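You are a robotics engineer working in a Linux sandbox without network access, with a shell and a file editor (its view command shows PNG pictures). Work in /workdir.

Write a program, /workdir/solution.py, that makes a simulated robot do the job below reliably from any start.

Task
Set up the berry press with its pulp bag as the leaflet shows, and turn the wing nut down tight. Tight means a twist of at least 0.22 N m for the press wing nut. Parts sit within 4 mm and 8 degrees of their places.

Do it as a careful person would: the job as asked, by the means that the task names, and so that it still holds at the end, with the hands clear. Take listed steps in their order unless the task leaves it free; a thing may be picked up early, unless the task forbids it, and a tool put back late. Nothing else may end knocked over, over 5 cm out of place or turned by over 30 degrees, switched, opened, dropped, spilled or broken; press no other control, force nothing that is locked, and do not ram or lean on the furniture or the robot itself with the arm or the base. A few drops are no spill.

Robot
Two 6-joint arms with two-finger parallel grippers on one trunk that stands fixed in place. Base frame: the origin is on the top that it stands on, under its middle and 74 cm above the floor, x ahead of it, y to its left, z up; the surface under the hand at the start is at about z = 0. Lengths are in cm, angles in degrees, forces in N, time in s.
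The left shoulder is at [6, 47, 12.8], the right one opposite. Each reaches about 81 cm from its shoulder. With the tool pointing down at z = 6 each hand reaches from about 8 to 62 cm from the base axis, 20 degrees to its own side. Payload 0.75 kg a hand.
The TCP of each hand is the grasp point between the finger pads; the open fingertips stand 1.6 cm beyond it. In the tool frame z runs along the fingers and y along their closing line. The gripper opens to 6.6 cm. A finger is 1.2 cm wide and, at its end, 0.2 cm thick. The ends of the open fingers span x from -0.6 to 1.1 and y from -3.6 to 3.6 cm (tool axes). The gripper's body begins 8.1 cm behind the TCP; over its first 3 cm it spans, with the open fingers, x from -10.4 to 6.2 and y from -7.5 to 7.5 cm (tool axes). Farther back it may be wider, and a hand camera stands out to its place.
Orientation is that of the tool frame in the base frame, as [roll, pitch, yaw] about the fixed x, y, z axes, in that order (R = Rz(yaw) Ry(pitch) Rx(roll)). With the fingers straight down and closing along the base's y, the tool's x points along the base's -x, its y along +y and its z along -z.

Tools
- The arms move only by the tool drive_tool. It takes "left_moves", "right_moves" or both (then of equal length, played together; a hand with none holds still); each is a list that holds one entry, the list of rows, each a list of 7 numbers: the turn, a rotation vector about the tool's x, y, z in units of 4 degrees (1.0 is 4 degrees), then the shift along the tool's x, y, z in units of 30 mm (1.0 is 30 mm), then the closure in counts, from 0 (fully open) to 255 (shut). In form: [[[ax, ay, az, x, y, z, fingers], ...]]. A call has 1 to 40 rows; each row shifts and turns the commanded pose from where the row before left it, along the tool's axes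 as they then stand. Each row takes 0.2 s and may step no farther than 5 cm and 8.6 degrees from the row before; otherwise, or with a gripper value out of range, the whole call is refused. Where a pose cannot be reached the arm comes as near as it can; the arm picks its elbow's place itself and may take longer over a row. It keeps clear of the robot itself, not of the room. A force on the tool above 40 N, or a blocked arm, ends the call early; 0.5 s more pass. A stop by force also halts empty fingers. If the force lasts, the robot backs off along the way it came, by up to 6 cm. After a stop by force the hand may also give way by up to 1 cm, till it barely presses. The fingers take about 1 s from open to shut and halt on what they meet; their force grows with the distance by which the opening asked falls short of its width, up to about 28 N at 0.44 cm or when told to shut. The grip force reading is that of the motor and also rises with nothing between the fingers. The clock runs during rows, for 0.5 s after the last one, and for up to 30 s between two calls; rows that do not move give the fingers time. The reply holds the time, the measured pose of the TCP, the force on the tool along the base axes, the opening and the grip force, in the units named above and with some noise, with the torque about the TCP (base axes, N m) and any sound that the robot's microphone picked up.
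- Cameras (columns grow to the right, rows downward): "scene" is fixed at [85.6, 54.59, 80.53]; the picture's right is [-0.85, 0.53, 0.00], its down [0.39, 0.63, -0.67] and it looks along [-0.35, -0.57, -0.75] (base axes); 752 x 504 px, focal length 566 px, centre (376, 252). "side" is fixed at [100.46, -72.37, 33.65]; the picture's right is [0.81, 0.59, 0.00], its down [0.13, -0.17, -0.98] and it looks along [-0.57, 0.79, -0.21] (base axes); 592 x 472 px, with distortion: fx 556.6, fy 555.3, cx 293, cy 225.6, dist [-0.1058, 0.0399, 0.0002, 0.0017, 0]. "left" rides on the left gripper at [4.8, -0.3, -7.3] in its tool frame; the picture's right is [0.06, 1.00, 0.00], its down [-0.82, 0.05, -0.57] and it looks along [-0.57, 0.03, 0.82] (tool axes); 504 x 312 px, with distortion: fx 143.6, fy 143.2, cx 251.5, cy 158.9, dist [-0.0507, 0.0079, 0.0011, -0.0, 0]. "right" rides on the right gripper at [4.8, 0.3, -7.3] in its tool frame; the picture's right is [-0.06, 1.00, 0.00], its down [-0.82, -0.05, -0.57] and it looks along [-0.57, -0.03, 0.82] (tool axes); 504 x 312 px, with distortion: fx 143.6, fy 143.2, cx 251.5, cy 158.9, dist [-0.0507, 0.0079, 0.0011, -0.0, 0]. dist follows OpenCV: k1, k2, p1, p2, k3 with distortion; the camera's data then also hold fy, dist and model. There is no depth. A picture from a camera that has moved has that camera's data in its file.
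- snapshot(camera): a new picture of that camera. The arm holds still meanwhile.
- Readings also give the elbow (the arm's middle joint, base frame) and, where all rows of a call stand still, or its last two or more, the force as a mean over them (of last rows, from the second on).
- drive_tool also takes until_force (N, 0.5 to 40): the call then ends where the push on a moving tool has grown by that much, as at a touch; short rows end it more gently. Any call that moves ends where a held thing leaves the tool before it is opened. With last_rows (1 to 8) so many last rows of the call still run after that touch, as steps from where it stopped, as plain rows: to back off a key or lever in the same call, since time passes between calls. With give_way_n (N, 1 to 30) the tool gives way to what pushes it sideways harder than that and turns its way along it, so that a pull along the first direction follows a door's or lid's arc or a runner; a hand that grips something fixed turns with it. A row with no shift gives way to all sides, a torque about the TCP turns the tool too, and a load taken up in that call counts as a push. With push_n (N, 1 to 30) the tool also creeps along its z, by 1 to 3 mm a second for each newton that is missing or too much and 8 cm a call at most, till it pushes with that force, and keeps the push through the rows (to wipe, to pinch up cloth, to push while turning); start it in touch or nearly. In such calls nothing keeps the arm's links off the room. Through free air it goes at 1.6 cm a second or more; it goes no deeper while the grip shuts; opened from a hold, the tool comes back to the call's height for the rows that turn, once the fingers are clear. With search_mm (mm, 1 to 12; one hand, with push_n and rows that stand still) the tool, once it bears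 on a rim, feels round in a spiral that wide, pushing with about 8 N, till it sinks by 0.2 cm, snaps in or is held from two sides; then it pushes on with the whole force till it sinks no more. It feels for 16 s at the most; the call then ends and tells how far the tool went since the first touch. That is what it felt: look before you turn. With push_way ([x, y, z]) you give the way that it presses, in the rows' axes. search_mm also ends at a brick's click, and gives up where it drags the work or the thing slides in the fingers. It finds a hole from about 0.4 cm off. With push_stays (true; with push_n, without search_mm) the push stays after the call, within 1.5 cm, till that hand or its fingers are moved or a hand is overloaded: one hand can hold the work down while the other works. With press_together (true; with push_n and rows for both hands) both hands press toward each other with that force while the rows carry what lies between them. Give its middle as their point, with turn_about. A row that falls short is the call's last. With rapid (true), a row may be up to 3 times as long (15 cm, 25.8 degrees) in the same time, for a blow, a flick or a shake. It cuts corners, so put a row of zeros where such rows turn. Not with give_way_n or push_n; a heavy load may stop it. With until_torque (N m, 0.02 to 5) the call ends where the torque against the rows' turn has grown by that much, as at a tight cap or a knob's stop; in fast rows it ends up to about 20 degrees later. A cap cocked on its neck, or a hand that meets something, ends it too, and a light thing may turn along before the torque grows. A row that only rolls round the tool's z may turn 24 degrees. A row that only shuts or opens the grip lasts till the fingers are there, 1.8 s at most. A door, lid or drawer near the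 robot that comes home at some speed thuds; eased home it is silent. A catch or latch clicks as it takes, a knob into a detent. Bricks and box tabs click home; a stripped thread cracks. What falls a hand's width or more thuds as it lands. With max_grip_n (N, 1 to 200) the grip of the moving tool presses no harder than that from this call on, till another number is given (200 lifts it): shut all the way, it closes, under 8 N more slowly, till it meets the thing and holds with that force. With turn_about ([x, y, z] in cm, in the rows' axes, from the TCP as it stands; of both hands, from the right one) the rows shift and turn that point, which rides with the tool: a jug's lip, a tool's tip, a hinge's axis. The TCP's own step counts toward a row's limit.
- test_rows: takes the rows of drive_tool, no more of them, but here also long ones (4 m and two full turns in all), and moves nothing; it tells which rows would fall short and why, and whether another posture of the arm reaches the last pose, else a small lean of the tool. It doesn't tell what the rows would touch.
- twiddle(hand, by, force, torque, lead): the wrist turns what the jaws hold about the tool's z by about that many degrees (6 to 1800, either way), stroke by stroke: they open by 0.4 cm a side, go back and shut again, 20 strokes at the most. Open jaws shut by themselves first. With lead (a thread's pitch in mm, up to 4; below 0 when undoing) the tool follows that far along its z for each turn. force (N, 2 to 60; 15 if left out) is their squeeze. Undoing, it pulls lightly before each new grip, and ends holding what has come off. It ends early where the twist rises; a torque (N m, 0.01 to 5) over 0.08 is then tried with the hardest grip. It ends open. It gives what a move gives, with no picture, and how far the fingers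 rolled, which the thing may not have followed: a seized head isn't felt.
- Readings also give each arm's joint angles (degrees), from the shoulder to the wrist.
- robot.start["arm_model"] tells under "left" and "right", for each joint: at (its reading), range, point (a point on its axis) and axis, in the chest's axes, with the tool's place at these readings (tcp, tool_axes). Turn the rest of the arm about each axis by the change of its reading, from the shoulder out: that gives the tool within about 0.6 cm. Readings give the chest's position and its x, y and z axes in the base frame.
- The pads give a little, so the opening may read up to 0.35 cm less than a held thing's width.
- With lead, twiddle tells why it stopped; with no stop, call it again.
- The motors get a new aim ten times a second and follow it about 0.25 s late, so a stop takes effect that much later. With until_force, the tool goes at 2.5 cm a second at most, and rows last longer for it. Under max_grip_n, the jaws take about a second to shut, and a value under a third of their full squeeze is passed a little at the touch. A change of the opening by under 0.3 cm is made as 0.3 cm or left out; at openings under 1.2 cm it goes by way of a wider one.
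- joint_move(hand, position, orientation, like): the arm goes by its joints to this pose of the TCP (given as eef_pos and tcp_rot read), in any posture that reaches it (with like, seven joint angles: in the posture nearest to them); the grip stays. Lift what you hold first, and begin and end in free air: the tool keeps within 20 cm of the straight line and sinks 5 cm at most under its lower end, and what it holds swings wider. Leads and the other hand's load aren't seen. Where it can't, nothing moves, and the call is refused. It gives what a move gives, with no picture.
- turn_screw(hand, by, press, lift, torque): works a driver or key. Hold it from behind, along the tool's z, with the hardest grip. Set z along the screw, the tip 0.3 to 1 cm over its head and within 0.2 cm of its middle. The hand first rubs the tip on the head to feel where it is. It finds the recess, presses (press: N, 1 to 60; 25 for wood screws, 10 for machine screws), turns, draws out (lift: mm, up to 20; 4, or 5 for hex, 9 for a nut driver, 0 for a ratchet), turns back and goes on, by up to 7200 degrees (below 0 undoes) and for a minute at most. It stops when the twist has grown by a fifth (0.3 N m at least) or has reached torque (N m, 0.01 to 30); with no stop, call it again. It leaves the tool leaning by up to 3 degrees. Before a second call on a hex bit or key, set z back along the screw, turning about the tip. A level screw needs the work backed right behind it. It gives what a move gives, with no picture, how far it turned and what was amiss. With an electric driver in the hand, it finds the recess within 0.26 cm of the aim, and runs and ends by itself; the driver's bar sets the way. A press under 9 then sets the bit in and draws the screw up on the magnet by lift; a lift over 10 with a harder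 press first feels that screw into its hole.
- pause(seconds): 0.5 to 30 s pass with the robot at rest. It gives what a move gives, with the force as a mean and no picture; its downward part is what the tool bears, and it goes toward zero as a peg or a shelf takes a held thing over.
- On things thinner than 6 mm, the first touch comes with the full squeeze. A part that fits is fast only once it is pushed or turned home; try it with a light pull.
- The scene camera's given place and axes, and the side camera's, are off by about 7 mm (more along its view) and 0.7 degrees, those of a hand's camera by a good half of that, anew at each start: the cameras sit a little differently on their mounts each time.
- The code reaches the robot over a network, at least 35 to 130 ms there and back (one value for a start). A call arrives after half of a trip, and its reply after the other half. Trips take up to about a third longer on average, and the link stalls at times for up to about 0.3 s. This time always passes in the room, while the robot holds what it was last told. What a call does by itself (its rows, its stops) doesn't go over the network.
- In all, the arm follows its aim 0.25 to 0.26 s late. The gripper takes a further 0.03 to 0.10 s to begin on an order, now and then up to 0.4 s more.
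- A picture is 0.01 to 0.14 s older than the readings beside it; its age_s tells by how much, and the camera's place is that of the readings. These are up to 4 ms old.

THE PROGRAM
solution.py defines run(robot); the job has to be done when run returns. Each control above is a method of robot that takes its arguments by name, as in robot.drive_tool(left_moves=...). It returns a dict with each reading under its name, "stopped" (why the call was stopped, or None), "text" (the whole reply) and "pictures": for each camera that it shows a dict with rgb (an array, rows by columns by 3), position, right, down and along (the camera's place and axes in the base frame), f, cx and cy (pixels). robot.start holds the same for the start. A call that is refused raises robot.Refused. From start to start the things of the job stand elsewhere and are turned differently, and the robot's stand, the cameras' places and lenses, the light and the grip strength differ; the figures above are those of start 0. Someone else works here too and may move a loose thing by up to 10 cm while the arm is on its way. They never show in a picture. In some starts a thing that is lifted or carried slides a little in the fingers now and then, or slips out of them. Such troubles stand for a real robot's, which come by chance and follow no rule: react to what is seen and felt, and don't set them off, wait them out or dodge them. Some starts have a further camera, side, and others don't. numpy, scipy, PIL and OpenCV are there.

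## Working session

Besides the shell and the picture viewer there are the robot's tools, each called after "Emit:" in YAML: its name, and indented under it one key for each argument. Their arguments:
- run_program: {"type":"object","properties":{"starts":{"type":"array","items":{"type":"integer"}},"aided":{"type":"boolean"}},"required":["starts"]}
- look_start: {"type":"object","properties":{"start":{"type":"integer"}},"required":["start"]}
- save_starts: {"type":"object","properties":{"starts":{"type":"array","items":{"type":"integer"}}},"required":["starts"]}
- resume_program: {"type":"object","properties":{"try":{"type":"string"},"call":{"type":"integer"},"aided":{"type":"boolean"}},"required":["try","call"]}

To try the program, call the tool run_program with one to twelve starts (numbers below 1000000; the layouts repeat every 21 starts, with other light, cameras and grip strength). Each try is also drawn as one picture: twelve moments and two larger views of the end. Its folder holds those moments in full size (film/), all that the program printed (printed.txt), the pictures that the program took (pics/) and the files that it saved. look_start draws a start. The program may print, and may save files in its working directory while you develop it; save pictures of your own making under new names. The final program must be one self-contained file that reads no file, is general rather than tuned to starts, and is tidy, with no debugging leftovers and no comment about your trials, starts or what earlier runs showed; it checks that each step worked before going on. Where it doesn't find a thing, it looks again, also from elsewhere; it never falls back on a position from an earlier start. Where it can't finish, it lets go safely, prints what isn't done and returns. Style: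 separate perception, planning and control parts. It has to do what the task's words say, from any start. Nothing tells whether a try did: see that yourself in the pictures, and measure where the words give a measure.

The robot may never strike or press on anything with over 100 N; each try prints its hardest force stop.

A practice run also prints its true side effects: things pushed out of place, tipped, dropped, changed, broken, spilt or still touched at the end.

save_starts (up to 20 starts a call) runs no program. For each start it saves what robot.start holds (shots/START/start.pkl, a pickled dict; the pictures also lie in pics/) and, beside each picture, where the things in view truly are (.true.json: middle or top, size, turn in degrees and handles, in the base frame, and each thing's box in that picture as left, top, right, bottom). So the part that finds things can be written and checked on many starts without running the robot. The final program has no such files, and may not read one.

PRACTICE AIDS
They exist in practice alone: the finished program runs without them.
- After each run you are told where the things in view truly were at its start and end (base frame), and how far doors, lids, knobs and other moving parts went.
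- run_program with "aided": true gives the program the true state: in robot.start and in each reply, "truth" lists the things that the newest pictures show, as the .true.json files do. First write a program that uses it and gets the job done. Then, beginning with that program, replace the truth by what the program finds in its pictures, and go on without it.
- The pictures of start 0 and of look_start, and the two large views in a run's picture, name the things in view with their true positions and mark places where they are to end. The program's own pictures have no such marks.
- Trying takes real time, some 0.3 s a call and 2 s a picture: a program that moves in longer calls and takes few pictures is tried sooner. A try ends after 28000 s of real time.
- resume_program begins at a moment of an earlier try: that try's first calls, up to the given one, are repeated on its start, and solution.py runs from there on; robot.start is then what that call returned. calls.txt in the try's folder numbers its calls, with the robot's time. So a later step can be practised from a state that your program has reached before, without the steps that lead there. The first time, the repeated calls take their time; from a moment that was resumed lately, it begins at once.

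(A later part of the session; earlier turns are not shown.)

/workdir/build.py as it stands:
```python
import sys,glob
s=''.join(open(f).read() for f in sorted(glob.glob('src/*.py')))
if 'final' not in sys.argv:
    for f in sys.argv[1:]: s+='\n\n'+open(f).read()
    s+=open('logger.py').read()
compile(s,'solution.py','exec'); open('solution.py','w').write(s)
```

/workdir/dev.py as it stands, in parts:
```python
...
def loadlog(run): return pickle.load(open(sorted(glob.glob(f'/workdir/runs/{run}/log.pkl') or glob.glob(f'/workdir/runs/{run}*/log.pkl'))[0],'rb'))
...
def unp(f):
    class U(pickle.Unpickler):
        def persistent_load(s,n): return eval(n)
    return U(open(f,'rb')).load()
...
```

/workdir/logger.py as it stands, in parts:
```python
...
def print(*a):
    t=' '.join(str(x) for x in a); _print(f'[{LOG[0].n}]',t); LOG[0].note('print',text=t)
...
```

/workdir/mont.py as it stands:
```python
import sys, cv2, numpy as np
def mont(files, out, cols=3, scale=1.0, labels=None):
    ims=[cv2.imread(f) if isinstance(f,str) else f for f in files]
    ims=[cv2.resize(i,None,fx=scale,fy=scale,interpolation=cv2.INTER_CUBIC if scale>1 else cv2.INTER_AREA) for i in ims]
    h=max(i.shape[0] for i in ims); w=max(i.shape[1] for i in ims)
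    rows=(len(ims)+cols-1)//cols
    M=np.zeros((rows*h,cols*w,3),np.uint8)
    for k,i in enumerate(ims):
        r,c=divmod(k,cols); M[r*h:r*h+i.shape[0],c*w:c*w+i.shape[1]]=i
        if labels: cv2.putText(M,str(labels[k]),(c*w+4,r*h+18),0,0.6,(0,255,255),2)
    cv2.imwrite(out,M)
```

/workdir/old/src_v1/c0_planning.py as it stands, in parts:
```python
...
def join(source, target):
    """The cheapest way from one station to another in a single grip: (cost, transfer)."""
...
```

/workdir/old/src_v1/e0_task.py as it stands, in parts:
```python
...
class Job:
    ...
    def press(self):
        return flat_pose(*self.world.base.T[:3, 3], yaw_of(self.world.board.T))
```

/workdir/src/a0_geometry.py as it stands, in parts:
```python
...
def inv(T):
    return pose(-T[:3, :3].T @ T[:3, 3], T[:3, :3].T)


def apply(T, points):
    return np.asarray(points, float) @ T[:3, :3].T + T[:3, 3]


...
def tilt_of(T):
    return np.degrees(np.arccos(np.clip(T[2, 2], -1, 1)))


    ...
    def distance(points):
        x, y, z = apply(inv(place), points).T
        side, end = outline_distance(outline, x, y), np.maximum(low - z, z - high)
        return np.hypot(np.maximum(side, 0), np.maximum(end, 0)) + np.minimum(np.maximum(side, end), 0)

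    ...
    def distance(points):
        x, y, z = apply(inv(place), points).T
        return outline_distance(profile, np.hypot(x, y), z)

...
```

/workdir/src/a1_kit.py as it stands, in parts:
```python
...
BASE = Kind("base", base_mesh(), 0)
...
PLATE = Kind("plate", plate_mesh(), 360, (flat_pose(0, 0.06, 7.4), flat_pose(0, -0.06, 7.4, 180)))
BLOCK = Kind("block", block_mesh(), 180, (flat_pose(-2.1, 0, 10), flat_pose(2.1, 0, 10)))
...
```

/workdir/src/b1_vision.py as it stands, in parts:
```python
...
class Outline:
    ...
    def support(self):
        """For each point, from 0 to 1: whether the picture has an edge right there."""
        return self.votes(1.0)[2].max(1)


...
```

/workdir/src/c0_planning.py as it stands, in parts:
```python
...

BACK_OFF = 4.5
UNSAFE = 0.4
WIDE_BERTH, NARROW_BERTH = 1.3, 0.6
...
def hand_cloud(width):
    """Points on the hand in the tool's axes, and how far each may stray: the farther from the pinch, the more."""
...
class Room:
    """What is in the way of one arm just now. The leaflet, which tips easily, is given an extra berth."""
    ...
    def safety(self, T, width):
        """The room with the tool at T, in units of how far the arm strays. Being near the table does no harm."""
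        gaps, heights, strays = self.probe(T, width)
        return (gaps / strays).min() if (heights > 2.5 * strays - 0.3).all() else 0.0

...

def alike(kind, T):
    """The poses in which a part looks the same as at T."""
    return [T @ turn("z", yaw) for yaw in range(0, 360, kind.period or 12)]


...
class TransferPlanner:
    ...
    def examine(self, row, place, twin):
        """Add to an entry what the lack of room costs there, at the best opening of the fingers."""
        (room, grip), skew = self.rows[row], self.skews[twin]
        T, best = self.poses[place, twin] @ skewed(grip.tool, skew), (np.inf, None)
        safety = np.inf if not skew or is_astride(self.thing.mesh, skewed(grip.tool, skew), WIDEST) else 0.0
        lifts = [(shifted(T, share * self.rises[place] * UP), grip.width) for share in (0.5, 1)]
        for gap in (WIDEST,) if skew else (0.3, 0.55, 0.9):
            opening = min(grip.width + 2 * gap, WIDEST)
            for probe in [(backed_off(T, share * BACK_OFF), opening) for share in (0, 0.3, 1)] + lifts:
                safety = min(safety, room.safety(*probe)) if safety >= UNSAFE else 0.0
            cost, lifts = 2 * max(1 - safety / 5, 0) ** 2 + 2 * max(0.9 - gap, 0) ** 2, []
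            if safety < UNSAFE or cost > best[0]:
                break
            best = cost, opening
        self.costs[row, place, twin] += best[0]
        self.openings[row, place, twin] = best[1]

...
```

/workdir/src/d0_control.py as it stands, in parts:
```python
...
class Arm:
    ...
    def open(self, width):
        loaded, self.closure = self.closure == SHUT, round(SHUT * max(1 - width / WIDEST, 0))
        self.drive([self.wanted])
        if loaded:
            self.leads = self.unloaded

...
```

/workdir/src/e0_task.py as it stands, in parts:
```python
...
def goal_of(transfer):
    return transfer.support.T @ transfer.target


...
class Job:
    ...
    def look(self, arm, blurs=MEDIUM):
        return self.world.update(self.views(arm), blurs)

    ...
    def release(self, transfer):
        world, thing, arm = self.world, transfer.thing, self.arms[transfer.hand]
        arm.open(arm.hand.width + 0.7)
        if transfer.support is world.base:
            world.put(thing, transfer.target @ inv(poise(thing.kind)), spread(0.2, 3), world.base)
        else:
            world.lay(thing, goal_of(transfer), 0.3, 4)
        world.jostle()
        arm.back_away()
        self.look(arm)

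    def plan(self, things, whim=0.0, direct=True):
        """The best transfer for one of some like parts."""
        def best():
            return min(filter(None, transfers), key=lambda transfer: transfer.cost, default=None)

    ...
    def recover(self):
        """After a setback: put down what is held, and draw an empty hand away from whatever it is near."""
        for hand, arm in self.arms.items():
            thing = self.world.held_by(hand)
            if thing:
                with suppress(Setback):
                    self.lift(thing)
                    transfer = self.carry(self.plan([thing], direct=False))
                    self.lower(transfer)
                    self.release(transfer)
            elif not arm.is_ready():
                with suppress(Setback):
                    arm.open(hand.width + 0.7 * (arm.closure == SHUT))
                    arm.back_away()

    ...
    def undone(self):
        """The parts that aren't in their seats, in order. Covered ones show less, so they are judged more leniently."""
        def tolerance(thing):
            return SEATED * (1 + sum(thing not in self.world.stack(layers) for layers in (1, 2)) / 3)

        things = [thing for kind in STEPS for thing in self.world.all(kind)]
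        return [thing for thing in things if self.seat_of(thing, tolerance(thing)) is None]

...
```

View /workdir/tmp/a.png

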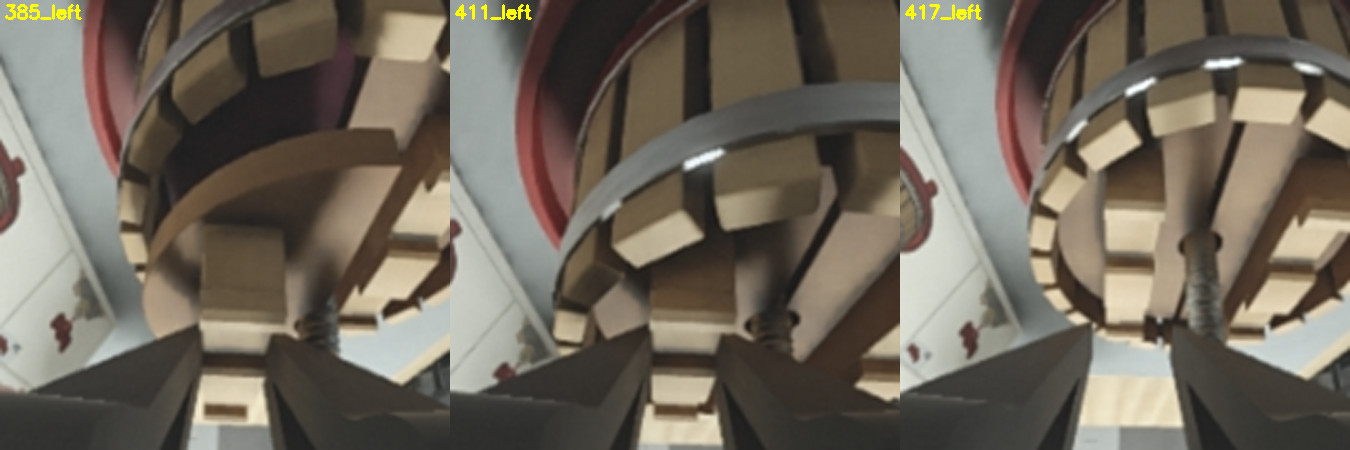

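```bash
cd /workdir && export OMP_NUM_THREADS=1 OPENBLAS_NUM_THREADS=1; cat > t23.py <<'EOF'
"""room between the opened fingers and the rod at each release on the press"""
from dev import *
R={}
for run in sorted(f for p in sys.argv[1:] for f in glob.glob(f'runs/{p}*')):
    r=os.path.basename(run)
    if not os.path.exists(run+'/log.pkl'): continue
    L=loadlog(r); look=None; cur=None
    for name,k,d in L:
        if k=='look': look=d
        if name!='note' and 'left_force' in d: last=d
        if k=='print' and d['text'].startswith('release') and 'base' in d['text']: cur=d['text'].split()
        elif k=='drive' and cur:
            pts,_=hand_cloud(round(last[d['side']+'_gripper_width'],1)); B=look['things'][1][0]
            g=BASE.mesh.distance(apply(inv(B)@d['tool'],pts)); R.setdefault(cur[1],[]).append((round(g.min(),2),int(cur[-1]),round(pts[g.argmin(),2],1))); cur=None
for n,v in R.items(): print(n,len(v),'quartiles',np.percentile([x[0] for x in v],[10,25,50]),sorted(v)[:9])
EOF
python t23.py 04 05
```

```text
grate 67 quartiles [0.63 0.72 0.82] [(0.33, 36, -9.3), (0.34, 36, -9.3), (0.38, 36, -9.3), (0.45, 36, -9.3), (0.52, 36, -9.3), (0.52, 36, -9.3), (0.63, 45, 0.6), (0.63, 54, 1.6), (0.63, 54, 1.6)]
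bag 69 quartiles [0.08 0.1  0.16] [(0.05, 34, 1.6), (0.05, 34, 1.6), (0.06, 34, 1.6), (0.06, 34, 1.6), (0.06, 34, 1.6), (0.07, 34, 1.6), (0.07, 34, 1.6), (0.08, 34, 1.6), (0.08, 34, 1.6)]
drum 67 quartiles [1.27 1.34 1.5 ] [(1.06, 36, -5.5), (1.12, 36, -5.5), (1.19, 36, -5.5), (1.23, 36, -5.5), (1.24, 34, -5.5), (1.24, 36, -5.5), (1.25, 36, -5.5), (1.28, 36, -5.5), (1.28, 36, -5.5)]
plate 134 quartiles [0.31 0.44 0.78] [(0.12, 36, -0.6), (0.21, 36, -0.6), (0.22, 36, -0.3), (0.22, 36, -0.2), (0.24, 36, -0.6), (0.24, 36, -0.3), (0.24, 36, -0.2), (0.25, 36, -0.2), (0.27, 36, -0.4)]
block 134 quartiles [0.62 0.68 0.76] [(0.01, 45, 1.6), (0.07, 45, 1.6), (0.08, 45, 1.6), (0.09, 45, 1.6), (0.11, 45, 1.6), (0.21, 45, 1.6), (0.49, 18, 1.6), (0.52, 36, 1.6), (0.53, 27, 1.6)]
yoke 67 quartiles [0.99 1.04 1.47] [(0.91, 27, 0.8), (0.96, 27, 1.1), (0.96, 36, 1.6), (0.96, 45, 1.6), (0.97, 18, 1.0), (0.98, 45, 0.6), (0.98, 45, 1.6), (1.0, 27, 1.1), (1.0, 45, 1.6)]
ring 67 quartiles [1.19 1.26 1.29] [(0.99, 65, 1.6), (1.11, 36, 0.8), (1.18, 18, 1.1), (1.18, 36, 0.8), (1.18, 36, 1.1), (1.18, 54, 1.6), (1.18, 72, 0.6), (1.19, 38, 1.6), (1.2, 36, 1.6)]
nut 67 quartiles [0.92 0.98 1.04] [(0.73, 36, 1.3), (0.87, 27, 1.6), (0.87, 44, 1.6), (0.9, 27, 1.3), (0.9, 36, 1.6), (0.91, 27, 1.6), (0.91, 45, 1.6), (0.92, 27, 1.6), (0.92, 36, 1.6)]
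```

```bash
cd /workdir && export OMP_NUM_THREADS=1 OPENBLAS_NUM_THREADS=1; python - <<'EOF'
f='src/c0_planning.py'; s=open(f).read()
s=s.replace('''def alike(kind, T):''','''def grazing(world, kind, T, width):
    """A cost for letting go of a part beside the spindle with a finger so close to it that it may jolt the press."""
    gap = BASE.mesh.distance(apply(inv(world.base.T) @ T, hand_cloud(round(width + LOOSE, 1))[0])).min()
    return 4 * max(1 - gap / 0.55, 0) if kind in (PLATE, BLOCK) else 0.0


def alike(kind, T):''')
s=s.replace('''        self.costs[row, place, twin] += best[0]
''','''        if 0 < place <= self.seats:
            self.costs[row, place, twin] += grazing(self.world, self.thing.kind, T, grip.width)
        self.costs[row, place, twin] += best[0]
''')
s=s.replace('''BACK_OFF = 4.5
''','''BACK_OFF, LOOSE = 4.5, 0.7  # how far a hand draws back from a part, and how far it opens to let go
''')
open(f,'w').write(s)
f='src/e0_task.py'; s=open(f).read()
s=s.replace("arm.open(arm.hand.width + 0.7)","arm.open(arm.hand.width + LOOSE)").replace("hand.width + 0.7 * (arm.closure","hand.width + LOOSE * (arm.closure")
open(f,'w').write(s)
EOF
cat > t24.py <<'EOF'
from dev import *
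import dev
new=dev.grazing; n=0; gs=[]
for f in sorted(glob.glob('tmp/rq/*plate_go.pkl')+glob.glob('tmp/rq/*block_go.pkl'))[int(sys.argv[1])::2]:
    w,side,q=unp(f); j=Job.__new__(Job); j.world=w; loose=j.undone(); things=[t for t in loose if t.kind is loose[0].kind]; o=[]
    for g in (lambda *a:0.0,new):
        dev.grazing=g; x=j.plan(things); T=goal_of(x)@x.grip.tool
        gap=BASE.mesh.distance(apply(inv(w.base.T)@T,hand_cloud(round(x.grip.width+.7,1))[0])).min()
        o.append(f'{x.hand.side[0]} {x.cost:.1f} {x.support.kind.name}{" AIR"*bool(x.sequel)} lean {180-tilt_of(T):.0f} gap {gap:.2f} safe {Room(w,x.hand,x.thing).safety(T,x.grip.width+.6):.1f}')
        if gap>.5 and x.support is w.base: break
    n+=1; gs.append(gap)
    if len(o)>1 and o[0].split()[2:]!=o[1].split()[2:]: print(f[7:-7],' -> '.join(o),flush=True)
print(n,np.sort(gs)[:8])
EOF
(timeout 570 python t24.py 0 > tmp/g0.txt & timeout 570 python t24.py 1 > tmp/g1.txt; wait); sort tmp/g0.txt tmp/g1.txt
```

```text
00_13_plate l 4.8 board lean 0 gap 4.40 safe 5.2 -> l 5.0 board lean 0 gap 3.05 safe 5.2
00_16_plate l 2.2 base lean 36 gap 0.28 safe 1.5 -> l 2.4 base lean 18 gap 0.65 safe 1.4
03_13_plate l 2.9 base lean 36 gap 0.24 safe 1.4 -> l 2.9 base lean 27 gap 1.22 safe 1.3
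04_10_plate l 2.1 base lean 36 gap 0.28 safe 1.5 -> l 2.6 base lean 18 gap 0.65 safe 1.3
05_10_plate l 2.3 base lean 36 gap 0.21 safe 1.1 -> l 3.0 base lean 27 gap 1.10 safe 0.5
05_13_plate l 3.7 base lean 36 gap 0.24 safe 1.4 -> l 3.9 base lean 27 gap 1.22 safe 1.3
05_16_block l 3.8 base lean 45 gap 0.05 safe 0.7 -> l 6.5 base AIR lean 55 gap 10.82 safe 11.9
06_10_plate l 2.4 base lean 45 gap 0.43 safe 1.0 -> l 3.0 base lean 54 gap 0.57 safe 0.5
06_13_plate l 2.1 base lean 36 gap 0.24 safe 1.4 -> l 2.1 base lean 27 gap 1.22 safe 1.3
07_13_plate l 4.8 board lean 0 gap 3.91 safe 4.8 -> l 5.5 board lean 0 gap 3.75 safe 4.7
07_16_plate l 2.6 base lean 36 gap 0.28 safe 1.4 -> l 3.2 base lean 27 gap 1.22 safe 0.7
08_16_plate l 2.2 base lean 36 gap 0.28 safe 1.5 -> l 2.8 base lean 27 gap 1.22 safe 0.7
10_10_plate l 2.5 base lean 45 gap 0.43 safe 1.0 -> l 2.6 base lean 27 gap 1.22 safe 1.3
10_13_plate l 4.3 base lean 36 gap 0.24 safe 1.3 -> l 4.8 board lean 18 gap 2.90 safe 5.6
11_10_plate l 2.2 base lean 36 gap 0.28 safe 1.5 -> l 2.9 base lean 27 gap 1.22 safe 0.7
12_10_plate l 2.6 base lean 36 gap 0.24 safe 1.4 -> l 2.7 base lean 27 gap 1.22 safe 1.3
13_10_plate l 2.2 base lean 36 gap 0.28 safe 1.5 -> l 2.2 base lean 18 gap 0.65 safe 1.4
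14_10_plate l 2.4 base lean 45 gap 0.44 safe 1.4 -> l 2.5 base lean 27 gap 1.22 safe 1.3
14_13_plate l 2.6 base lean 45 gap 0.43 safe 1.0 -> l 2.9 base lean 54 gap 0.57 safe 0.5
15_10_plate l 2.2 base lean 36 gap 0.28 safe 1.4 -> l 2.3 base lean 18 gap 0.65 safe 1.3
17_10_plate l 2.2 base lean 36 gap 0.28 safe 1.5 -> l 2.3 base lean 18 gap 0.65 safe 1.4
17_13_plate l 2.4 base lean 36 gap 0.24 safe 1.4 -> l 2.5 base lean 27 gap 1.22 safe 1.3
20_16_plate l 4.4 base lean 45 gap 0.43 safe 1.0 -> l 4.7 base lean 54 gap 0.57 safe 0.5
21_13_plate l 4.7 board lean 0 gap 4.40 safe 5.2 -> l 4.9 board lean 0 gap 3.05 safe 5.2
22_10_plate l 2.1 base lean 36 gap 0.24 safe 1.4 -> l 2.1 base lean 27 gap 1.22 safe 1.3
22_13_plate l 3.7 base lean 36 gap 0.28 safe 1.5 -> l 4.2 base lean 54 gap 0.57 safe 0.5
24_13_plate l 2.3 base lean 45 gap 0.44 safe 1.5 -> l 2.4 base lean 27 gap 1.22 safe 1.3
25_10_plate l 2.2 base lean 36 gap 0.28 safe 1.5 -> l 2.5 base lean 27 gap 1.22 safe 1.3
26_10_plate l 2.4 base lean 36 gap 0.21 safe 1.1 -> l 2.8 base lean 27 gap 1.22 safe 1.3
26_13_plate l 3.6 base lean 36 gap 0.24 safe 1.4 -> l 3.8 base lean 27 gap 1.22 safe 1.3
27_10_plate l 2.4 base lean 45 gap 0.43 safe 1.0 -> l 3.0 base lean 54 gap 0.57 safe 0.5
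28_13_plate l 4.2 board lean 0 gap 3.91 safe 4.7 -> l 4.9 board lean 0 gap 3.75 safe 4.6
28_16_plate l 2.2 base lean 36 gap 0.28 safe 1.4 -> l 2.9 base lean 54 gap 0.57 safe 0.5
29_13_plate l 3.8 board lean 0 gap 5.06 safe 5.1 -> l 4.4 board lean 0 gap 5.00 safe 5.2
29_16_plate l 2.2 base lean 36 gap 0.21 safe 1.1 -> l 2.8 base lean 27 gap 1.22 safe 0.7
30_13_plate l 4.3 board lean 18 gap 2.67 safe 3.9 -> l 4.3 board lean 27 gap 14.36 safe 10.2
30_16_plate l 2.1 base lean 36 gap 0.28 safe 1.5 -> l 2.3 base lean 18 gap 0.65 safe 1.3
31_10_plate l 2.1 base lean 36 gap 0.24 safe 1.3 -> l 2.1 base lean 27 gap 1.22 safe 1.3
31_13_plate l 5.6 base lean 45 gap 0.43 safe 1.0 -> l 5.9 base lean 54 gap 0.57 safe 0.5
32_10_plate l 2.2 base lean 36 gap 0.28 safe 1.4 -> l 2.4 base lean 27 gap 1.22 safe 1.3
33_13_plate l 2.4 base lean 36 gap 0.28 safe 1.5 -> l 3.0 base lean 27 gap 1.22 safe 0.7
34_10_plate l 2.1 base lean 36 gap 0.28 safe 1.5 -> l 2.2 base lean 18 gap 0.65 safe 1.4
35_10_plate l 2.2 base lean 45 gap 0.44 safe 1.4 -> l 2.4 base lean 27 gap 1.22 safe 1.3
35_13_plate l 2.5 base lean 45 gap 0.43 safe 1.0 -> l 2.9 base lean 54 gap 0.57 safe 0.5
36_10_plate l 2.2 base lean 36 gap 0.28 safe 1.4 -> l 2.3 base lean 18 gap 0.65 safe 1.3
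36_13_plate l 2.6 base lean 36 gap 0.24 safe 1.4 -> l 2.8 base lean 18 gap 0.88 safe 1.9
85 [0.05 0.57 0.57 0.57 0.57 0.65 0.65 0.65]
86 [0.43 0.47 0.57 0.57 0.57 0.57 0.65 0.65]
```

```bash
cd /workdir && export OMP_NUM_THREADS=1 OPENBLAS_NUM_THREADS=1; sed -i 's|return 4 \* max(1 - gap / 0.55, 0)|return 3 * max(1 - gap / 0.45, 0)|' src/c0_planning.py
cat > t24.py <<'EOF'
from dev import *
C=Counter()
for f in sorted(glob.glob('tmp/rq/*plate_go.pkl')+glob.glob('tmp/rq/*block_go.pkl'))[int(sys.argv[1])::2]:
    w,side,q=unp(f); j=Job.__new__(Job); j.world=w; loose=j.undone(); things=[t for t in loose if t.kind is loose[0].kind]
    x=j.plan(things); T=goal_of(x)@x.grip.tool
    if x.sequel or x.support is not w.base: print(x.thing.kind.name,'AIR' if x.sequel else 'board'); continue
    pts,st=hand_cloud(round(x.grip.width+.7,1))
    g,n=min((t.mesh.distance(apply(inv(t.T)@T,pts)).min(),t.kind.name) for t in w.things if t.known and t not in (x.thing,w.board))
    print(x.thing.kind.name,*([f'lean {180-tilt_of(T):.0f}',n,f'{g:.1f}'] if g<.55 else ['ok']))
EOF
(timeout 570 python t24.py 0 > tmp/g0.txt & timeout 570 python t24.py 1 > tmp/g1.txt; wait); sort tmp/g0.txt tmp/g1.txt | uniq -c
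```

```text
     18 block AIR
      5 block board
      3 block lean 18 plate 0.4
      4 block lean 18 plate 0.5
     15 block lean 27 plate 0.3
      8 block lean 27 plate 0.4
      2 block lean 36 plate 0.2
     15 block lean 36 plate 0.4
      2 block lean 45 base 0.1
      7 block lean 9 plate 0.5
      4 block ok
     11 plate board
      1 plate lean 18 drum 0.1
     18 plate lean 18 drum 0.2
     20 plate lean 18 drum 0.3
      2 plate lean 27 drum 0.1
     17 plate lean 27 drum 0.2
     15 plate lean 45 drum 0.2
      4 plate lean 45 drum 0.3
```

```bash
cd /workdir && python build.py final && cp solution.py old/final_066.py && cp -r src old/src_066 && python unused.py; awk 'length>120' solution.py | wc -l; grep -nE "truth|pickle|Logged|/workdir" solution.py; diff old/final_058.py solution.py | grep -c '^[<>]'
```

```text
[] 2247
0
14
```

Emit:
run_program:
  starts: [2205,2206,2207,2208,2209,2210,2211,2212,2213,2214,2215]

```text
start 2205: the program ran to its end; ended at 1248 s after 1044 calls; force stops 0; side effects: none; picture: runs/066_start2205/film.png
truly, at the start (base frame, cm): berry press base middle [40.2, -1.3, 9.3], turned 87.0 degrees; drain grate middle [53.1, -13.4, 2.2], turned 87.0 degrees; berry pulp bag middle [51.0, -31.5, 2.9], turned 25.0 degrees; slatted press drum middle [35.6, -22.1, 4.4], turned 87.0 degrees; half-round press plate middle [33.9, 16.0, 2.5], turned 87.0 degrees; press block middle [39.5, 25.0, 1.9], turned 89.0 degrees; half-round press plate middle [52.3, 15.6, 2.5], turned 103.0 degrees; press block middle [29.7, 29.8, 1.9], turned -81.0 degrees; press yoke middle [57.2, -2.7, 2.2], turned 30.0 degrees; thrust ring middle [41.1, 31.1, 1.4], turned -81.0 degrees; press wing nut middle [50.6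, 34.9, 1.7], turned -98.0 degrees; leaflet middle [18.3, -0.2, 14.2], turned 87.0 degrees; project board middle [34.7, -1.0, 0.5], turned 87.0 degrees
truly, at the end (base frame, cm): berry press base middle [40.3, -1.4, 9.3], turned 86.0 degrees; berry pulp bag middle [40.1, -1.5, 6.3], turned 15.0 degrees; slatted press drum middle [40.3, -1.4, 7.2], turned 31.0 degrees; half-round press plate middle [42.8, -1.5, 9.9], turned -94.0 degrees; press block middle [40.4, 0.7, 11.9], turned -94.0 degrees; half-round press plate middle [37.5, -1.2, 9.9], turned 86.0 degrees; press block middle [40.0, -3.5, 11.9], turned 86.0 degrees; press yoke middle [40.2, -1.4, 13.6], turned 85.0 degrees; thrust ring middle [40.2, -1.4, 15.4], turned -36.0 degrees; press wing nut middle [40.3, -1.4, 17.3], turned -4.0 degrees; project board middle [34.7, -1.0, 0.5], turned 87.0 degrees; leaflet middle [18.3, -0.2, 14.2], turned 87.0 degrees
The press is set up and its wing nut is tight.

start 2206: the program ran to its end; ended at 1368 s after 1069 calls; force stops 0; side effects: none; picture: runs/066_start2206/film.png
truly, at the start (base frame, cm): berry press base middle [51.0, 1.3, 9.3], turned 97.0 degrees; drain grate middle [62.5, -12.2, 2.2], turned 100.0 degrees; berry pulp bag middle [63.2, -32.5, 2.7], turned -7.0 degrees; slatted press drum middle [50.0, -20.0, 4.4], turned 97.0 degrees; half-round press plate middle [41.9, 17.3, 2.5], turned 97.0 degrees; press block middle [45.8, 27.1, 1.9], turned 99.0 degrees; half-round press plate middle [64.8, 21.4, 2.5], turned -29.0 degrees; press block middle [46.4, 36.5, 1.7], turned 4.0 degrees; press yoke middle [59.5, 32.5, 2.2], turned -145.0 degrees; thrust ring middle [53.4, 15.1, 1.4], turned -121.0 degrees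; press wing nut middle [36.2, 32.6, 2.3], turned 107.0 degrees; leaflet middle [29.2, -1.3, 14.2], turned 97.0 degrees; project board middle [45.5, 0.6, 0.5], turned 97.0 degrees
truly, at the end (base frame, cm): berry press base middle [51.3, 1.3, 9.3], turned 95.0 degrees; berry pulp bag middle [51.1, 1.4, 6.3], turned 55.0 degrees; slatted press drum middle [51.3, 1.3, 7.2], turned 52.0 degrees; half-round press plate middle [48.6, 1.0, 9.9], turned 94.0 degrees; press block middle [51.3, -0.8, 11.9], turned -85.0 degrees; half-round press plate middle [53.9, 1.4, 9.9], turned -85.0 degrees; press block middle [51.0, 3.4, 11.9], turned 95.0 degrees; press yoke middle [51.2, 1.3, 13.6], turned 95.0 degrees; thrust ring middle [51.2, 1.2, 15.4], turned -79.0 degrees; press wing nut middle [51.3, 1.3, 17.3], turned 46.0 degrees; leaflet middle [29.3, -1.3, 14.2], turned 97.0 degrees; project board middle [45.5, 0.6, 0.5], turned 97.0 degrees
The press is set up and its wing nut is tight.

start 2207: the program ran to its end; ended at 1320 s after 1065 calls; force stops 0; side effects: none; picture: runs/066_start2207/film.png
truly, at the start (base frame, cm): berry press base middle [39.8, -0.5, 9.3], turned 84.0 degrees; drain grate middle [51.9, -13.4, 2.2], turned 84.0 degrees; berry pulp bag middle [48.4, -35.5, 2.9], turned -170.0 degrees; slatted press drum middle [34.0, -20.9, 4.4], turned 84.0 degrees; half-round press plate middle [34.6, 17.2, 2.5], turned 84.0 degrees; press block middle [40.7, 25.8, 1.9], turned 86.0 degrees; half-round press plate middle [45.2, 34.6, 2.3], turned -102.0 degrees; press block middle [58.0, 20.3, 1.9], turned 90.0 degrees; press yoke middle [46.8, 17.0, 2.2], turned -101.0 degrees; thrust ring middle [58.7, -1.0, 1.4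], turned -81.0 degrees; press wing nut middle [56.1, 33.7, 1.8], turned -76.0 degrees; leaflet middle [18.0, 2.0, 14.2], turned 84.0 degrees; project board middle [34.3, 0.1, 0.5], turned 84.0 degrees
truly, at the end (base frame, cm): berry press base middle [39.8, -0.5, 9.3], turned 83.0 degrees; berry pulp bag middle [39.7, -0.6, 6.3], turned 62.0 degrees; slatted press drum middle [40.0, -0.5, 7.2], turned 13.0 degrees; half-round press plate middle [42.6, -0.8, 9.9], turned -97.0 degrees; press block middle [39.6, -2.5, 11.9], turned -97.0 degrees; half-round press plate middle [37.2, -0.1, 9.9], turned 83.0 degrees; press block middle [40.1, 1.7, 11.9], turned 83.0 degrees; press yoke middle [39.8, -0.5, 13.6], turned -97.0 degrees; thrust ring middle [39.9, -0.6, 15.4], turned -56.0 degrees; press wing nut middle [39.8, -0.5, 17.3], turned -132.0 degrees; leaflet middle [18.1, 2.0, 14.2], turned 84.0 degrees; project board middle [34.3, 0.1, 0.5], turned 84.0 degrees
Setback: the plate isn't where it was
The press is set up and its wing nut is tight.

start 2208: the program ran to its end; ended at 1351 s after 1165 calls; force stops 0; side effects: none; picture: runs/066_start2208/film.png
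truly, at the start (base frame, cm): berry press base middle [40.7, 0.8, 9.3], turned 93.0 degrees; drain grate middle [54.9, -10.0, 2.2], turned 93.0 degrees; berry pulp bag middle [60.0, -25.3, 2.9], turned 92.0 degrees; slatted press drum middle [40.6, -25.4, 4.4], turned 153.0 degrees; half-round press plate middle [32.7, 17.3, 2.5], turned 93.0 degrees; press block middle [37.3, 26.8, 1.9], turned 95.0 degrees; half-round press plate middle [42.9, 17.9, 2.5], turned -87.0 degrees; press block middle [26.1, 29.7, 1.9], turned 19.0 degrees; press yoke middle [54.0, 20.7, 2.2], turned -6.0 degrees; thrust ring middle [62.8, -0.2, 1.0], turned -90.0 degrees; press wing nut middle [58.9, 27.4, 2.3], turned 161.0 degrees; leaflet middle [18.9, -0.5, 14.2], turned 93.0 degrees; project board middle [35.2, 0.5, 0.5], turned 93.0 degrees
truly, at the end (base frame, cm): berry press base middle [40.7, 0.8, 9.3], turned 93.0 degrees; berry pulp bag middle [40.7, 0.9, 6.3], turned 76.0 degrees; slatted press drum middle [40.5, 0.9, 7.2], turned 15.0 degrees; half-round press plate middle [38.0, 0.6, 9.9], turned 93.0 degrees; press block middle [40.5, 2.9, 11.9], turned -86.0 degrees; half-round press plate middle [43.3, 0.9, 9.9], turned -87.0 degrees; press block middle [40.7, -1.3, 11.9], turned 94.0 degrees; press yoke middle [40.8, 0.9, 13.6], turned -86.0 degrees; thrust ring middle [40.8, 0.7, 15.4], turned 15.0 degrees; press wing nut middle [40.8, 0.8, 17.3], turned 58.0 degrees; project board middle [35.2, 0.5, 0.5], turned 93.0 degrees; leaflet middle [18.9, -0.5, 14.2], turned 93.0 degrees
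Setback: the left hand is empty
The press is set up and its wing nut is tight.

start 2209: the program ran to its end; ended at 1310 s after 1095 calls; force stops 0; side effects: none; picture: runs/066_start2209/film.png
truly, at the start (base frame, cm): berry press base middle [41.3, -2.0, 9.3], turned 91.0 degrees; drain grate middle [54.9, -13.3, 2.2], turned 91.0 degrees; berry pulp bag middle [58.0, -27.9, 2.9], turned -178.0 degrees; slatted press drum middle [38.1, -23.0, 4.4], turned 91.0 degrees; half-round press plate middle [33.9, 14.9, 2.5], turned 91.0 degrees; press block middle [38.9, 24.2, 1.9], turned 93.0 degrees; half-round press plate middle [44.1, 15.1, 2.5], turned -89.0 degrees; press block middle [57.8, 23.3, 1.9], turned 91.0 degrees; press yoke middle [60.0, 16.6, 2.2], turned -136.0 degrees; thrust ring middle [54.8, -3.3, 1.4], turned -38.0 degrees; press wing nut middle [55.2, 27.7, 2.3], turned 173.0 degrees; leaflet middle [19.4, -2.3, 14.2], turned 91.0 degrees; project board middle [35.8, -2.0, 0.5], turned 91.0 degrees
truly, at the end (base frame, cm): berry press base middle [41.3, -2.1, 9.3], turned 91.0 degrees; berry pulp bag middle [41.2, -1.9, 6.3], turned -93.0 degrees; slatted press drum middle [41.2, -2.0, 7.2], turned 40.0 degrees; half-round press plate middle [38.6, -2.1, 9.9], turned 90.0 degrees; press block middle [41.2, -4.2, 11.9], turned 91.0 degrees; half-round press plate middle [43.9, -2.0, 9.9], turned -90.0 degrees; press block middle [41.3, 0.1, 11.9], turned 91.0 degrees; press yoke middle [41.3, -2.0, 13.6], turned -89.0 degrees; thrust ring middle [41.2, -2.2, 15.4], turned -40.0 degrees; press wing nut middle [41.3, -2.1, 17.3], turned 70.0 degrees; project board middle [35.8, -2.1, 0.5], turned 91.0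 degrees; leaflet middle [19.4, -2.3, 14.2], turned 91.0 degrees
Setback: the right hand is empty
Setback: the left hand is empty
The press is set up and its wing nut is tight.

start 2210: the program ran to its end; ended at 1287 s after 1029 calls; force stops 0; side effects: none; picture: runs/066_start2210/film.png
truly, at the start (base frame, cm): berry press base middle [43.2, -4.7, 9.3], turned 98.0 degrees; drain grate middle [62.2, -13.3, 2.2], turned -153.0 degrees; berry pulp bag middle [62.2, -33.5, 2.9], turned -148.0 degrees; slatted press drum middle [42.8, -26.0, 4.4], turned 98.0 degrees; half-round press plate middle [33.6, 11.0, 2.5], turned 98.0 degrees; press block middle [37.3, 20.9, 1.9], turned 100.0 degrees; half-round press plate middle [43.7, 12.5, 2.5], turned -82.0 degrees; press block middle [36.1, 28.2, 1.9], turned -92.0 degrees; press yoke middle [57.5, 28.3, 2.2], turned -80.0 degrees; thrust ring middle [63.5, 14.2, 0.5], turned -49.0 degrees; press wing nut middle [46.7, 24.7, 2.3], turned 17.0 degrees; leaflet middle [21.5, -8.0, 14.2], turned 98.0 degrees; project board middle [37.7, -5.5, 0.5], turned 98.0 degrees
truly, at the end (base frame, cm): berry press base middle [43.2, -4.8, 9.3], turned 98.0 degrees; berry pulp bag middle [43.2, -4.8, 6.3], turned -85.0 degrees; slatted press drum middle [43.2, -4.8, 7.2], turned 29.0 degrees; half-round press plate middle [40.5, -5.1, 9.9], turned 98.0 degrees; press block middle [43.4, -6.8, 11.9], turned 99.0 degrees; half-round press plate middle [45.8, -4.3, 9.9], turned -81.0 degrees; press block middle [42.8, -2.7, 11.9], turned -81.0 degrees; press yoke middle [43.2, -4.7, 13.6], turned -81.0 degrees; thrust ring middle [43.2, -4.7, 15.4], turned -127.0 degrees; press wing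 nut middle [43.2, -4.8, 17.3], turned -115.0 degrees; leaflet middle [21.5, -8.0, 14.2], turned 98.0 degrees; project board middle [37.7, -5.6, 0.5], turned 98.0 degrees
The press is set up and its wing nut is tight.

start 2211: the program ran to its end; ended at 1241 s after 1021 calls; force stops 0; side effects: none; picture: runs/066_start2211/film.png
truly, at the start (base frame, cm): berry press base middle [43.3, -4.3, 9.3], turned 83.0 degrees; drain grate middle [60.4, -5.7, 2.2], turned 151.0 degrees; berry pulp bag middle [51.2, -34.2, 2.9], turned -83.0 degrees; slatted press drum middle [37.1, -24.6, 4.4], turned 83.0 degrees; half-round press plate middle [38.4, 13.5, 2.5], turned 83.0 degrees; press block middle [44.7, 22.0, 1.9], turned 85.0 degrees; half-round press plate middle [48.6, 12.2, 2.5], turned -97.0 degrees; press block middle [34.8, 26.7, 1.9], turned -163.0 degrees; press yoke middle [61.7, 20.9, 2.2], turned 19.0 degrees; thrust ring middle [53.6, 25.6, 1.4], turned -158.0 degrees; press wing nut middle [64.1, 6.8, 2.3], turned -122.0 degrees; leaflet middle [21.6, -1.4, 14.2], turned 83.0 degrees; project board middle [37.8, -3.6, 0.5], turned 83.0 degrees
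truly, at the end (base frame, cm): berry press base middle [43.3, -4.3, 9.3], turned 82.0 degrees; berry pulp bag middle [43.4, -4.5, 6.3], turned -111.0 degrees; slatted press drum middle [43.3, -4.3, 7.2], turned 83.0 degrees; half-round press plate middle [40.6, -4.0, 9.9], turned 82.0 degrees; press block middle [43.0, -6.5, 11.9], turned -98.0 degrees; half-round press plate middle [45.9, -4.7, 9.9], turned -98.0 degrees; press block middle [43.5, -2.3, 11.9], turned -97.0 degrees; press yoke middle [43.3, -4.3, 13.6], turned -98.0 degrees; thrust ring middle [43.3, -4.3, 15.4], turned -111.0 degrees; press wing nut middle [43.3, -4.3, 17.3], turned 150.0 degrees; project board middle [37.8, -3.6, 0.5], turned 83.0 degrees; leaflet middle [21.6, -1.5, 14.2], turned 83.0 degrees
The press is set up and its wing nut is tight.

start 2212: the program ran to its end; ended at 1574 s after 1332 calls; force stops 0; side effects: none; picture: runs/066_start2212/film.png
truly, at the start (base frame, cm): berry press base middle [42.9, -2.3, 9.3], turned 87.0 degrees; drain grate middle [58.0, -14.7, 2.2], turned -82.0 degrees; berry pulp bag middle [52.6, -36.7, 2.9], turned 95.0 degrees; slatted press drum middle [38.3, -23.1, 4.4], turned 87.0 degrees; half-round press plate middle [36.7, 15.0, 2.5], turned 87.0 degrees; press block middle [42.3, 23.9, 1.9], turned 89.0 degrees; half-round press plate middle [49.9, 14.8, 2.5], turned 113.0 degrees; press block middle [34.3, 26.9, 1.9], turned 5.0 degrees; press yoke middle [60.6, 18.4, 2.2], turned -47.0 degrees; thrust ring middle [64.9, 3.0, 1.1], turned -39.0 degrees; press wing nut middle [53.5, 34.0, 1.3], turned 40.0 degrees; leaflet middle [21.0, -1.2, 14.2], turned 87.0 degrees; project board middle [37.4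, -2.1, 0.5], turned 87.0 degrees
truly, at the end (base frame, cm): berry press base middle [42.9, -2.3, 9.3], turned 87.0 degrees; berry pulp bag middle [42.9, -2.4, 6.3], turned 64.0 degrees; slatted press drum middle [42.9, -2.3, 7.2], turned 85.0 degrees; half-round press plate middle [45.6, -2.5, 9.9], turned -93.0 degrees; press block middle [42.8, -4.5, 11.9], turned 87.0 degrees; half-round press plate middle [40.3, -2.3, 9.9], turned 87.0 degrees; press block middle [43.0, -0.4, 11.9], turned 88.0 degrees; press yoke middle [43.0, -2.3, 13.6], turned -93.0 degrees; thrust ring middle [42.9, -2.2, 15.4], turned -117.0 degrees; press wing nut middle [42.9, -2.3, 17.3], turned -125.0 degrees; project board middle [37.4, -2.0, 0.5], turned 87.0 degrees; leaflet middle [21.1, -1.2, 14.2], turned 87.0 degrees
The press is set up and its wing nut is tight.

start 2213: the program ran to its end; ended at 1381 s after 1120 calls; force stops 0; side effects: none; picture: runs/066_start2213/film.png
truly, at the start (base frame, cm): berry press base middle [40.7, -3.1, 9.3], turned 85.0 degrees; drain grate middle [53.2, -15.6, 2.2], turned 85.0 degrees; berry pulp bag middle [50.9, -37.1, 2.9], turned -64.0 degrees; slatted press drum middle [35.5, -23.7, 4.4], turned 85.0 degrees; half-round press plate middle [39.3, 15.8, 2.5], turned 14.0 degrees; press block middle [40.8, 23.2, 1.9], turned 87.0 degrees; half-round press plate middle [63.0, 21.2, 2.5], turned 81.0 degrees; press block middle [32.0, 28.1, 1.9], turned -95.0 degrees; press yoke middle [59.7, 10.0, 2.2], turned 59.0 degrees; thrust ring middle [59.0, -4.0, 1.4], turned -119.0 degrees; press wing nut middle [54.6, 29.1, 2.3], turned -31.0 degrees; leaflet middle [18.9, -1.3, 14.2], turned 85.0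 degrees; project board middle [35.2, -2.6, 0.5], turned 85.0 degrees
truly, at the end (base frame, cm): berry press base middle [40.7, -3.1, 9.3], turned 85.0 degrees; berry pulp bag middle [40.7, -3.2, 6.3], turned -83.0 degrees; slatted press drum middle [40.6, -3.0, 7.2], turned 84.0 degrees; half-round press plate middle [38.0, -2.9, 9.9], turned 85.0 degrees; press block middle [40.5, -5.2, 11.9], turned 86.0 degrees; half-round press plate middle [43.4, -3.4, 9.9], turned -95.0 degrees; press block middle [40.9, -1.1, 11.9], turned 85.0 degrees; press yoke middle [40.6, -3.1, 13.6], turned 85.0 degrees; thrust ring middle [40.7, -3.2, 15.4], turned -83.0 degrees; press wing nut middle [40.7, -3.1, 17.3], turned -118.0 degrees; project board middle [35.2, -2.6, 0.5], turned 85.0 degrees; leaflet middle [18.9, -1.3, 14.2], turned 85.0 degrees
Setback: the nut isn't where it was
The press is set up and its wing nut is tight.

start 2214: the program ran to its end; ended at 1318 s after 1096 calls; force stops 0; side effects: none; picture: runs/066_start2214/film.png
truly, at the start (base frame, cm): berry press base middle [43.4, 1.0, 9.3], turned 93.0 degrees; drain grate middle [59.5, -2.0, 2.2], turned 110.0 degrees; berry pulp bag middle [57.3, -33.1, 2.8], turned -135.0 degrees; slatted press drum middle [41.0, -20.2, 4.4], turned 93.0 degrees; half-round press plate middle [35.4, 17.6, 2.5], turned 93.0 degrees; press block middle [38.9, 28.8, 1.9], turned -63.0 degrees; half-round press plate middle [52.3, 23.8, 2.5], turned 91.0 degrees; press block middle [60.9, 31.4, 1.9], turned -154.0 degrees; press yoke middle [52.1, 36.8, 1.9], turned -166.0 degrees; thrust ring middle [56.6, 14.5, 1.4], turned -155.0 degrees; press wing nut middle [62.2, 13.9,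 2.3], turned 86.0 degrees; leaflet middle [21.6, -0.1, 14.2], turned 93.0 degrees; project board middle [37.9, 0.7, 0.5], turned 93.0 degrees
truly, at the end (base frame, cm): berry press base middle [43.4, 0.9, 9.3], turned 93.0 degrees; berry pulp bag middle [43.3, 0.8, 6.3], turned -76.0 degrees; slatted press drum middle [43.6, 1.0, 7.2], turned -2.0 degrees; half-round press plate middle [46.2, 1.0, 9.9], turned -87.0 degrees; press block middle [43.5, -1.2, 11.9], turned 93.0 degrees; half-round press plate middle [41.0, 0.7, 9.9], turned 93.0 degrees; press block middle [43.4, 3.0, 11.9], turned -87.0 degrees; press yoke middle [43.5, 1.0, 13.6], turned 94.0 degrees; thrust ring middle [43.5, 1.0, 15.4], turned 142.0 degrees; press wing nut middle [43.4, 0.9, 17.3], turned 50.0 degrees; leaflet middle [21.6, -0.2, 14.2], turned 93.0 degrees; project board middle [37.9, 0.7, 0.5], turned 93.0 degrees
Setback: the left hand is empty
The press is set up and its wing nut is tight.

start 2215: the program ran to its end; ended at 1388 s after 1111 calls; force stops 0; side effects: none; picture: runs/066_start2215/film.png
truly, at the start (base frame, cm): berry press base middle [46.0, -2.2, 9.3], turned 83.0 degrees; drain grate middle [61.3, -9.2, 2.2], turned 158.0 degrees; berry pulp bag middle [57.2, -35.0, 2.9], turned 49.0 degrees; slatted press drum middle [39.8, -22.6, 4.4], turned 83.0 degrees; half-round press plate middle [41.2, 15.6, 2.5], turned 83.0 degrees; press block middle [47.4, 24.1, 1.9], turned 85.0 degrees; half-round press plate middle [51.3, 14.3, 2.5], turned -97.0 degrees; press block middle [43.9, 30.9, 1.9], turned 69.0 degrees; press yoke middle [62.5, 6.1, 2.2], turned -126.0 degrees; thrust ring middle [67.8, 24.0, 1.4], turned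 81.0 degrees; press wing nut middle [60.2, 30.1, 2.3], turned 125.0 degrees; leaflet middle [24.3, 0.6, 14.2], turned 83.0 degrees; project board middle [40.6, -1.5, 0.5], turned 83.0 degrees
truly, at the end (base frame, cm): berry press base middle [46.0, -2.2, 9.3], turned 82.0 degrees; berry pulp bag middle [45.9, -2.1, 6.3], turned 71.0 degrees; slatted press drum middle [45.9, -2.1, 7.2], turned 23.0 degrees; half-round press plate middle [43.3, -1.9, 9.9], turned 83.0 degrees; press block middle [45.9, -4.3, 11.9], turned -97.0 degrees; half-round press plate middle [48.5, -2.6, 9.9], turned -97.0 degrees; press block middle [46.4, -0.2, 11.9], turned -97.0 degrees; press yoke middle [46.1, -2.2, 13.6], turned -97.0 degrees; thrust ring middle [46.0, -2.1, 15.4], turned 41.0 degrees; press wing nut middle [46.0, -2.2, 17.3], turned 85.0 degrees; leaflet middle [24.3, 0.6, 14.2], turned 83.0 degrees; project board middle [40.6, -1.5, 0.5], turned 83.0 degrees
Setback: the left hand is empty
The press is set up and its wing nut is tight.
```

```bash
cd /workdir && cmp solution.py old/final_066.py && echo same && wc -l solution.py && cat ends.py && ls
```

```text
same
2246 solution.py
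"""ends.py: seat errors from the true end poses (typed in from the run replies) on stdin"""
import sys, numpy as np
for line in sys.stdin:
    name,*f=line.split('|'); f=[np.array(x.split(),float) for x in f]
    if not f: continue
    b=f[0]; a=np.radians(b[2]); R=np.array([[np.cos(a),np.sin(a)],[-np.sin(a),np.cos(a)]]); o=[]
    for kind,p in zip('bag drum plate block plate block yoke ring nut'.split(),f[1:]):
        c=np.abs(R@(p[:2]-b[:2]))-{'plate':(0,2.66),'block':(2.1,0)}.get(kind,(0,0))
        o.append((np.hypot(*c),kind,abs((p[2]-b[2]+90)%180-90) if len(p)>2 else 0))
    print(name,'worst %.2f cm (%s)'%max(o)[:2],'worst turn %d deg'%max(x[2] for x in o))
bg.py
bg2.py
bs.py
build.py
ck.py
cl.py
dev.py
dr.py
ed.py
el.py
ends.py
ex10.py
ex11.py
ex12.py
exlib.py
gw.py
jq.py
logger.py
lw.py
mont.py
mt.py
mv.py
old
pics
raw.py
runs
se.py
se2.py
shots
show.py
sl.py
solution.py
src
start0
t1.py
t10.py
t11.py
t12.py
t13.py
t14.py
t15.py
t16.py
t17.py
t18.py
t19.py
t2.py
t20.py
t21.py
t22.py
t23.py
t24.py
t3.py
t4.py
t5.py
t6.py
t7.py
t8.py
t9.py
tl.py
tmp
tq.py
tr.py
unused.py
xlib.py
```

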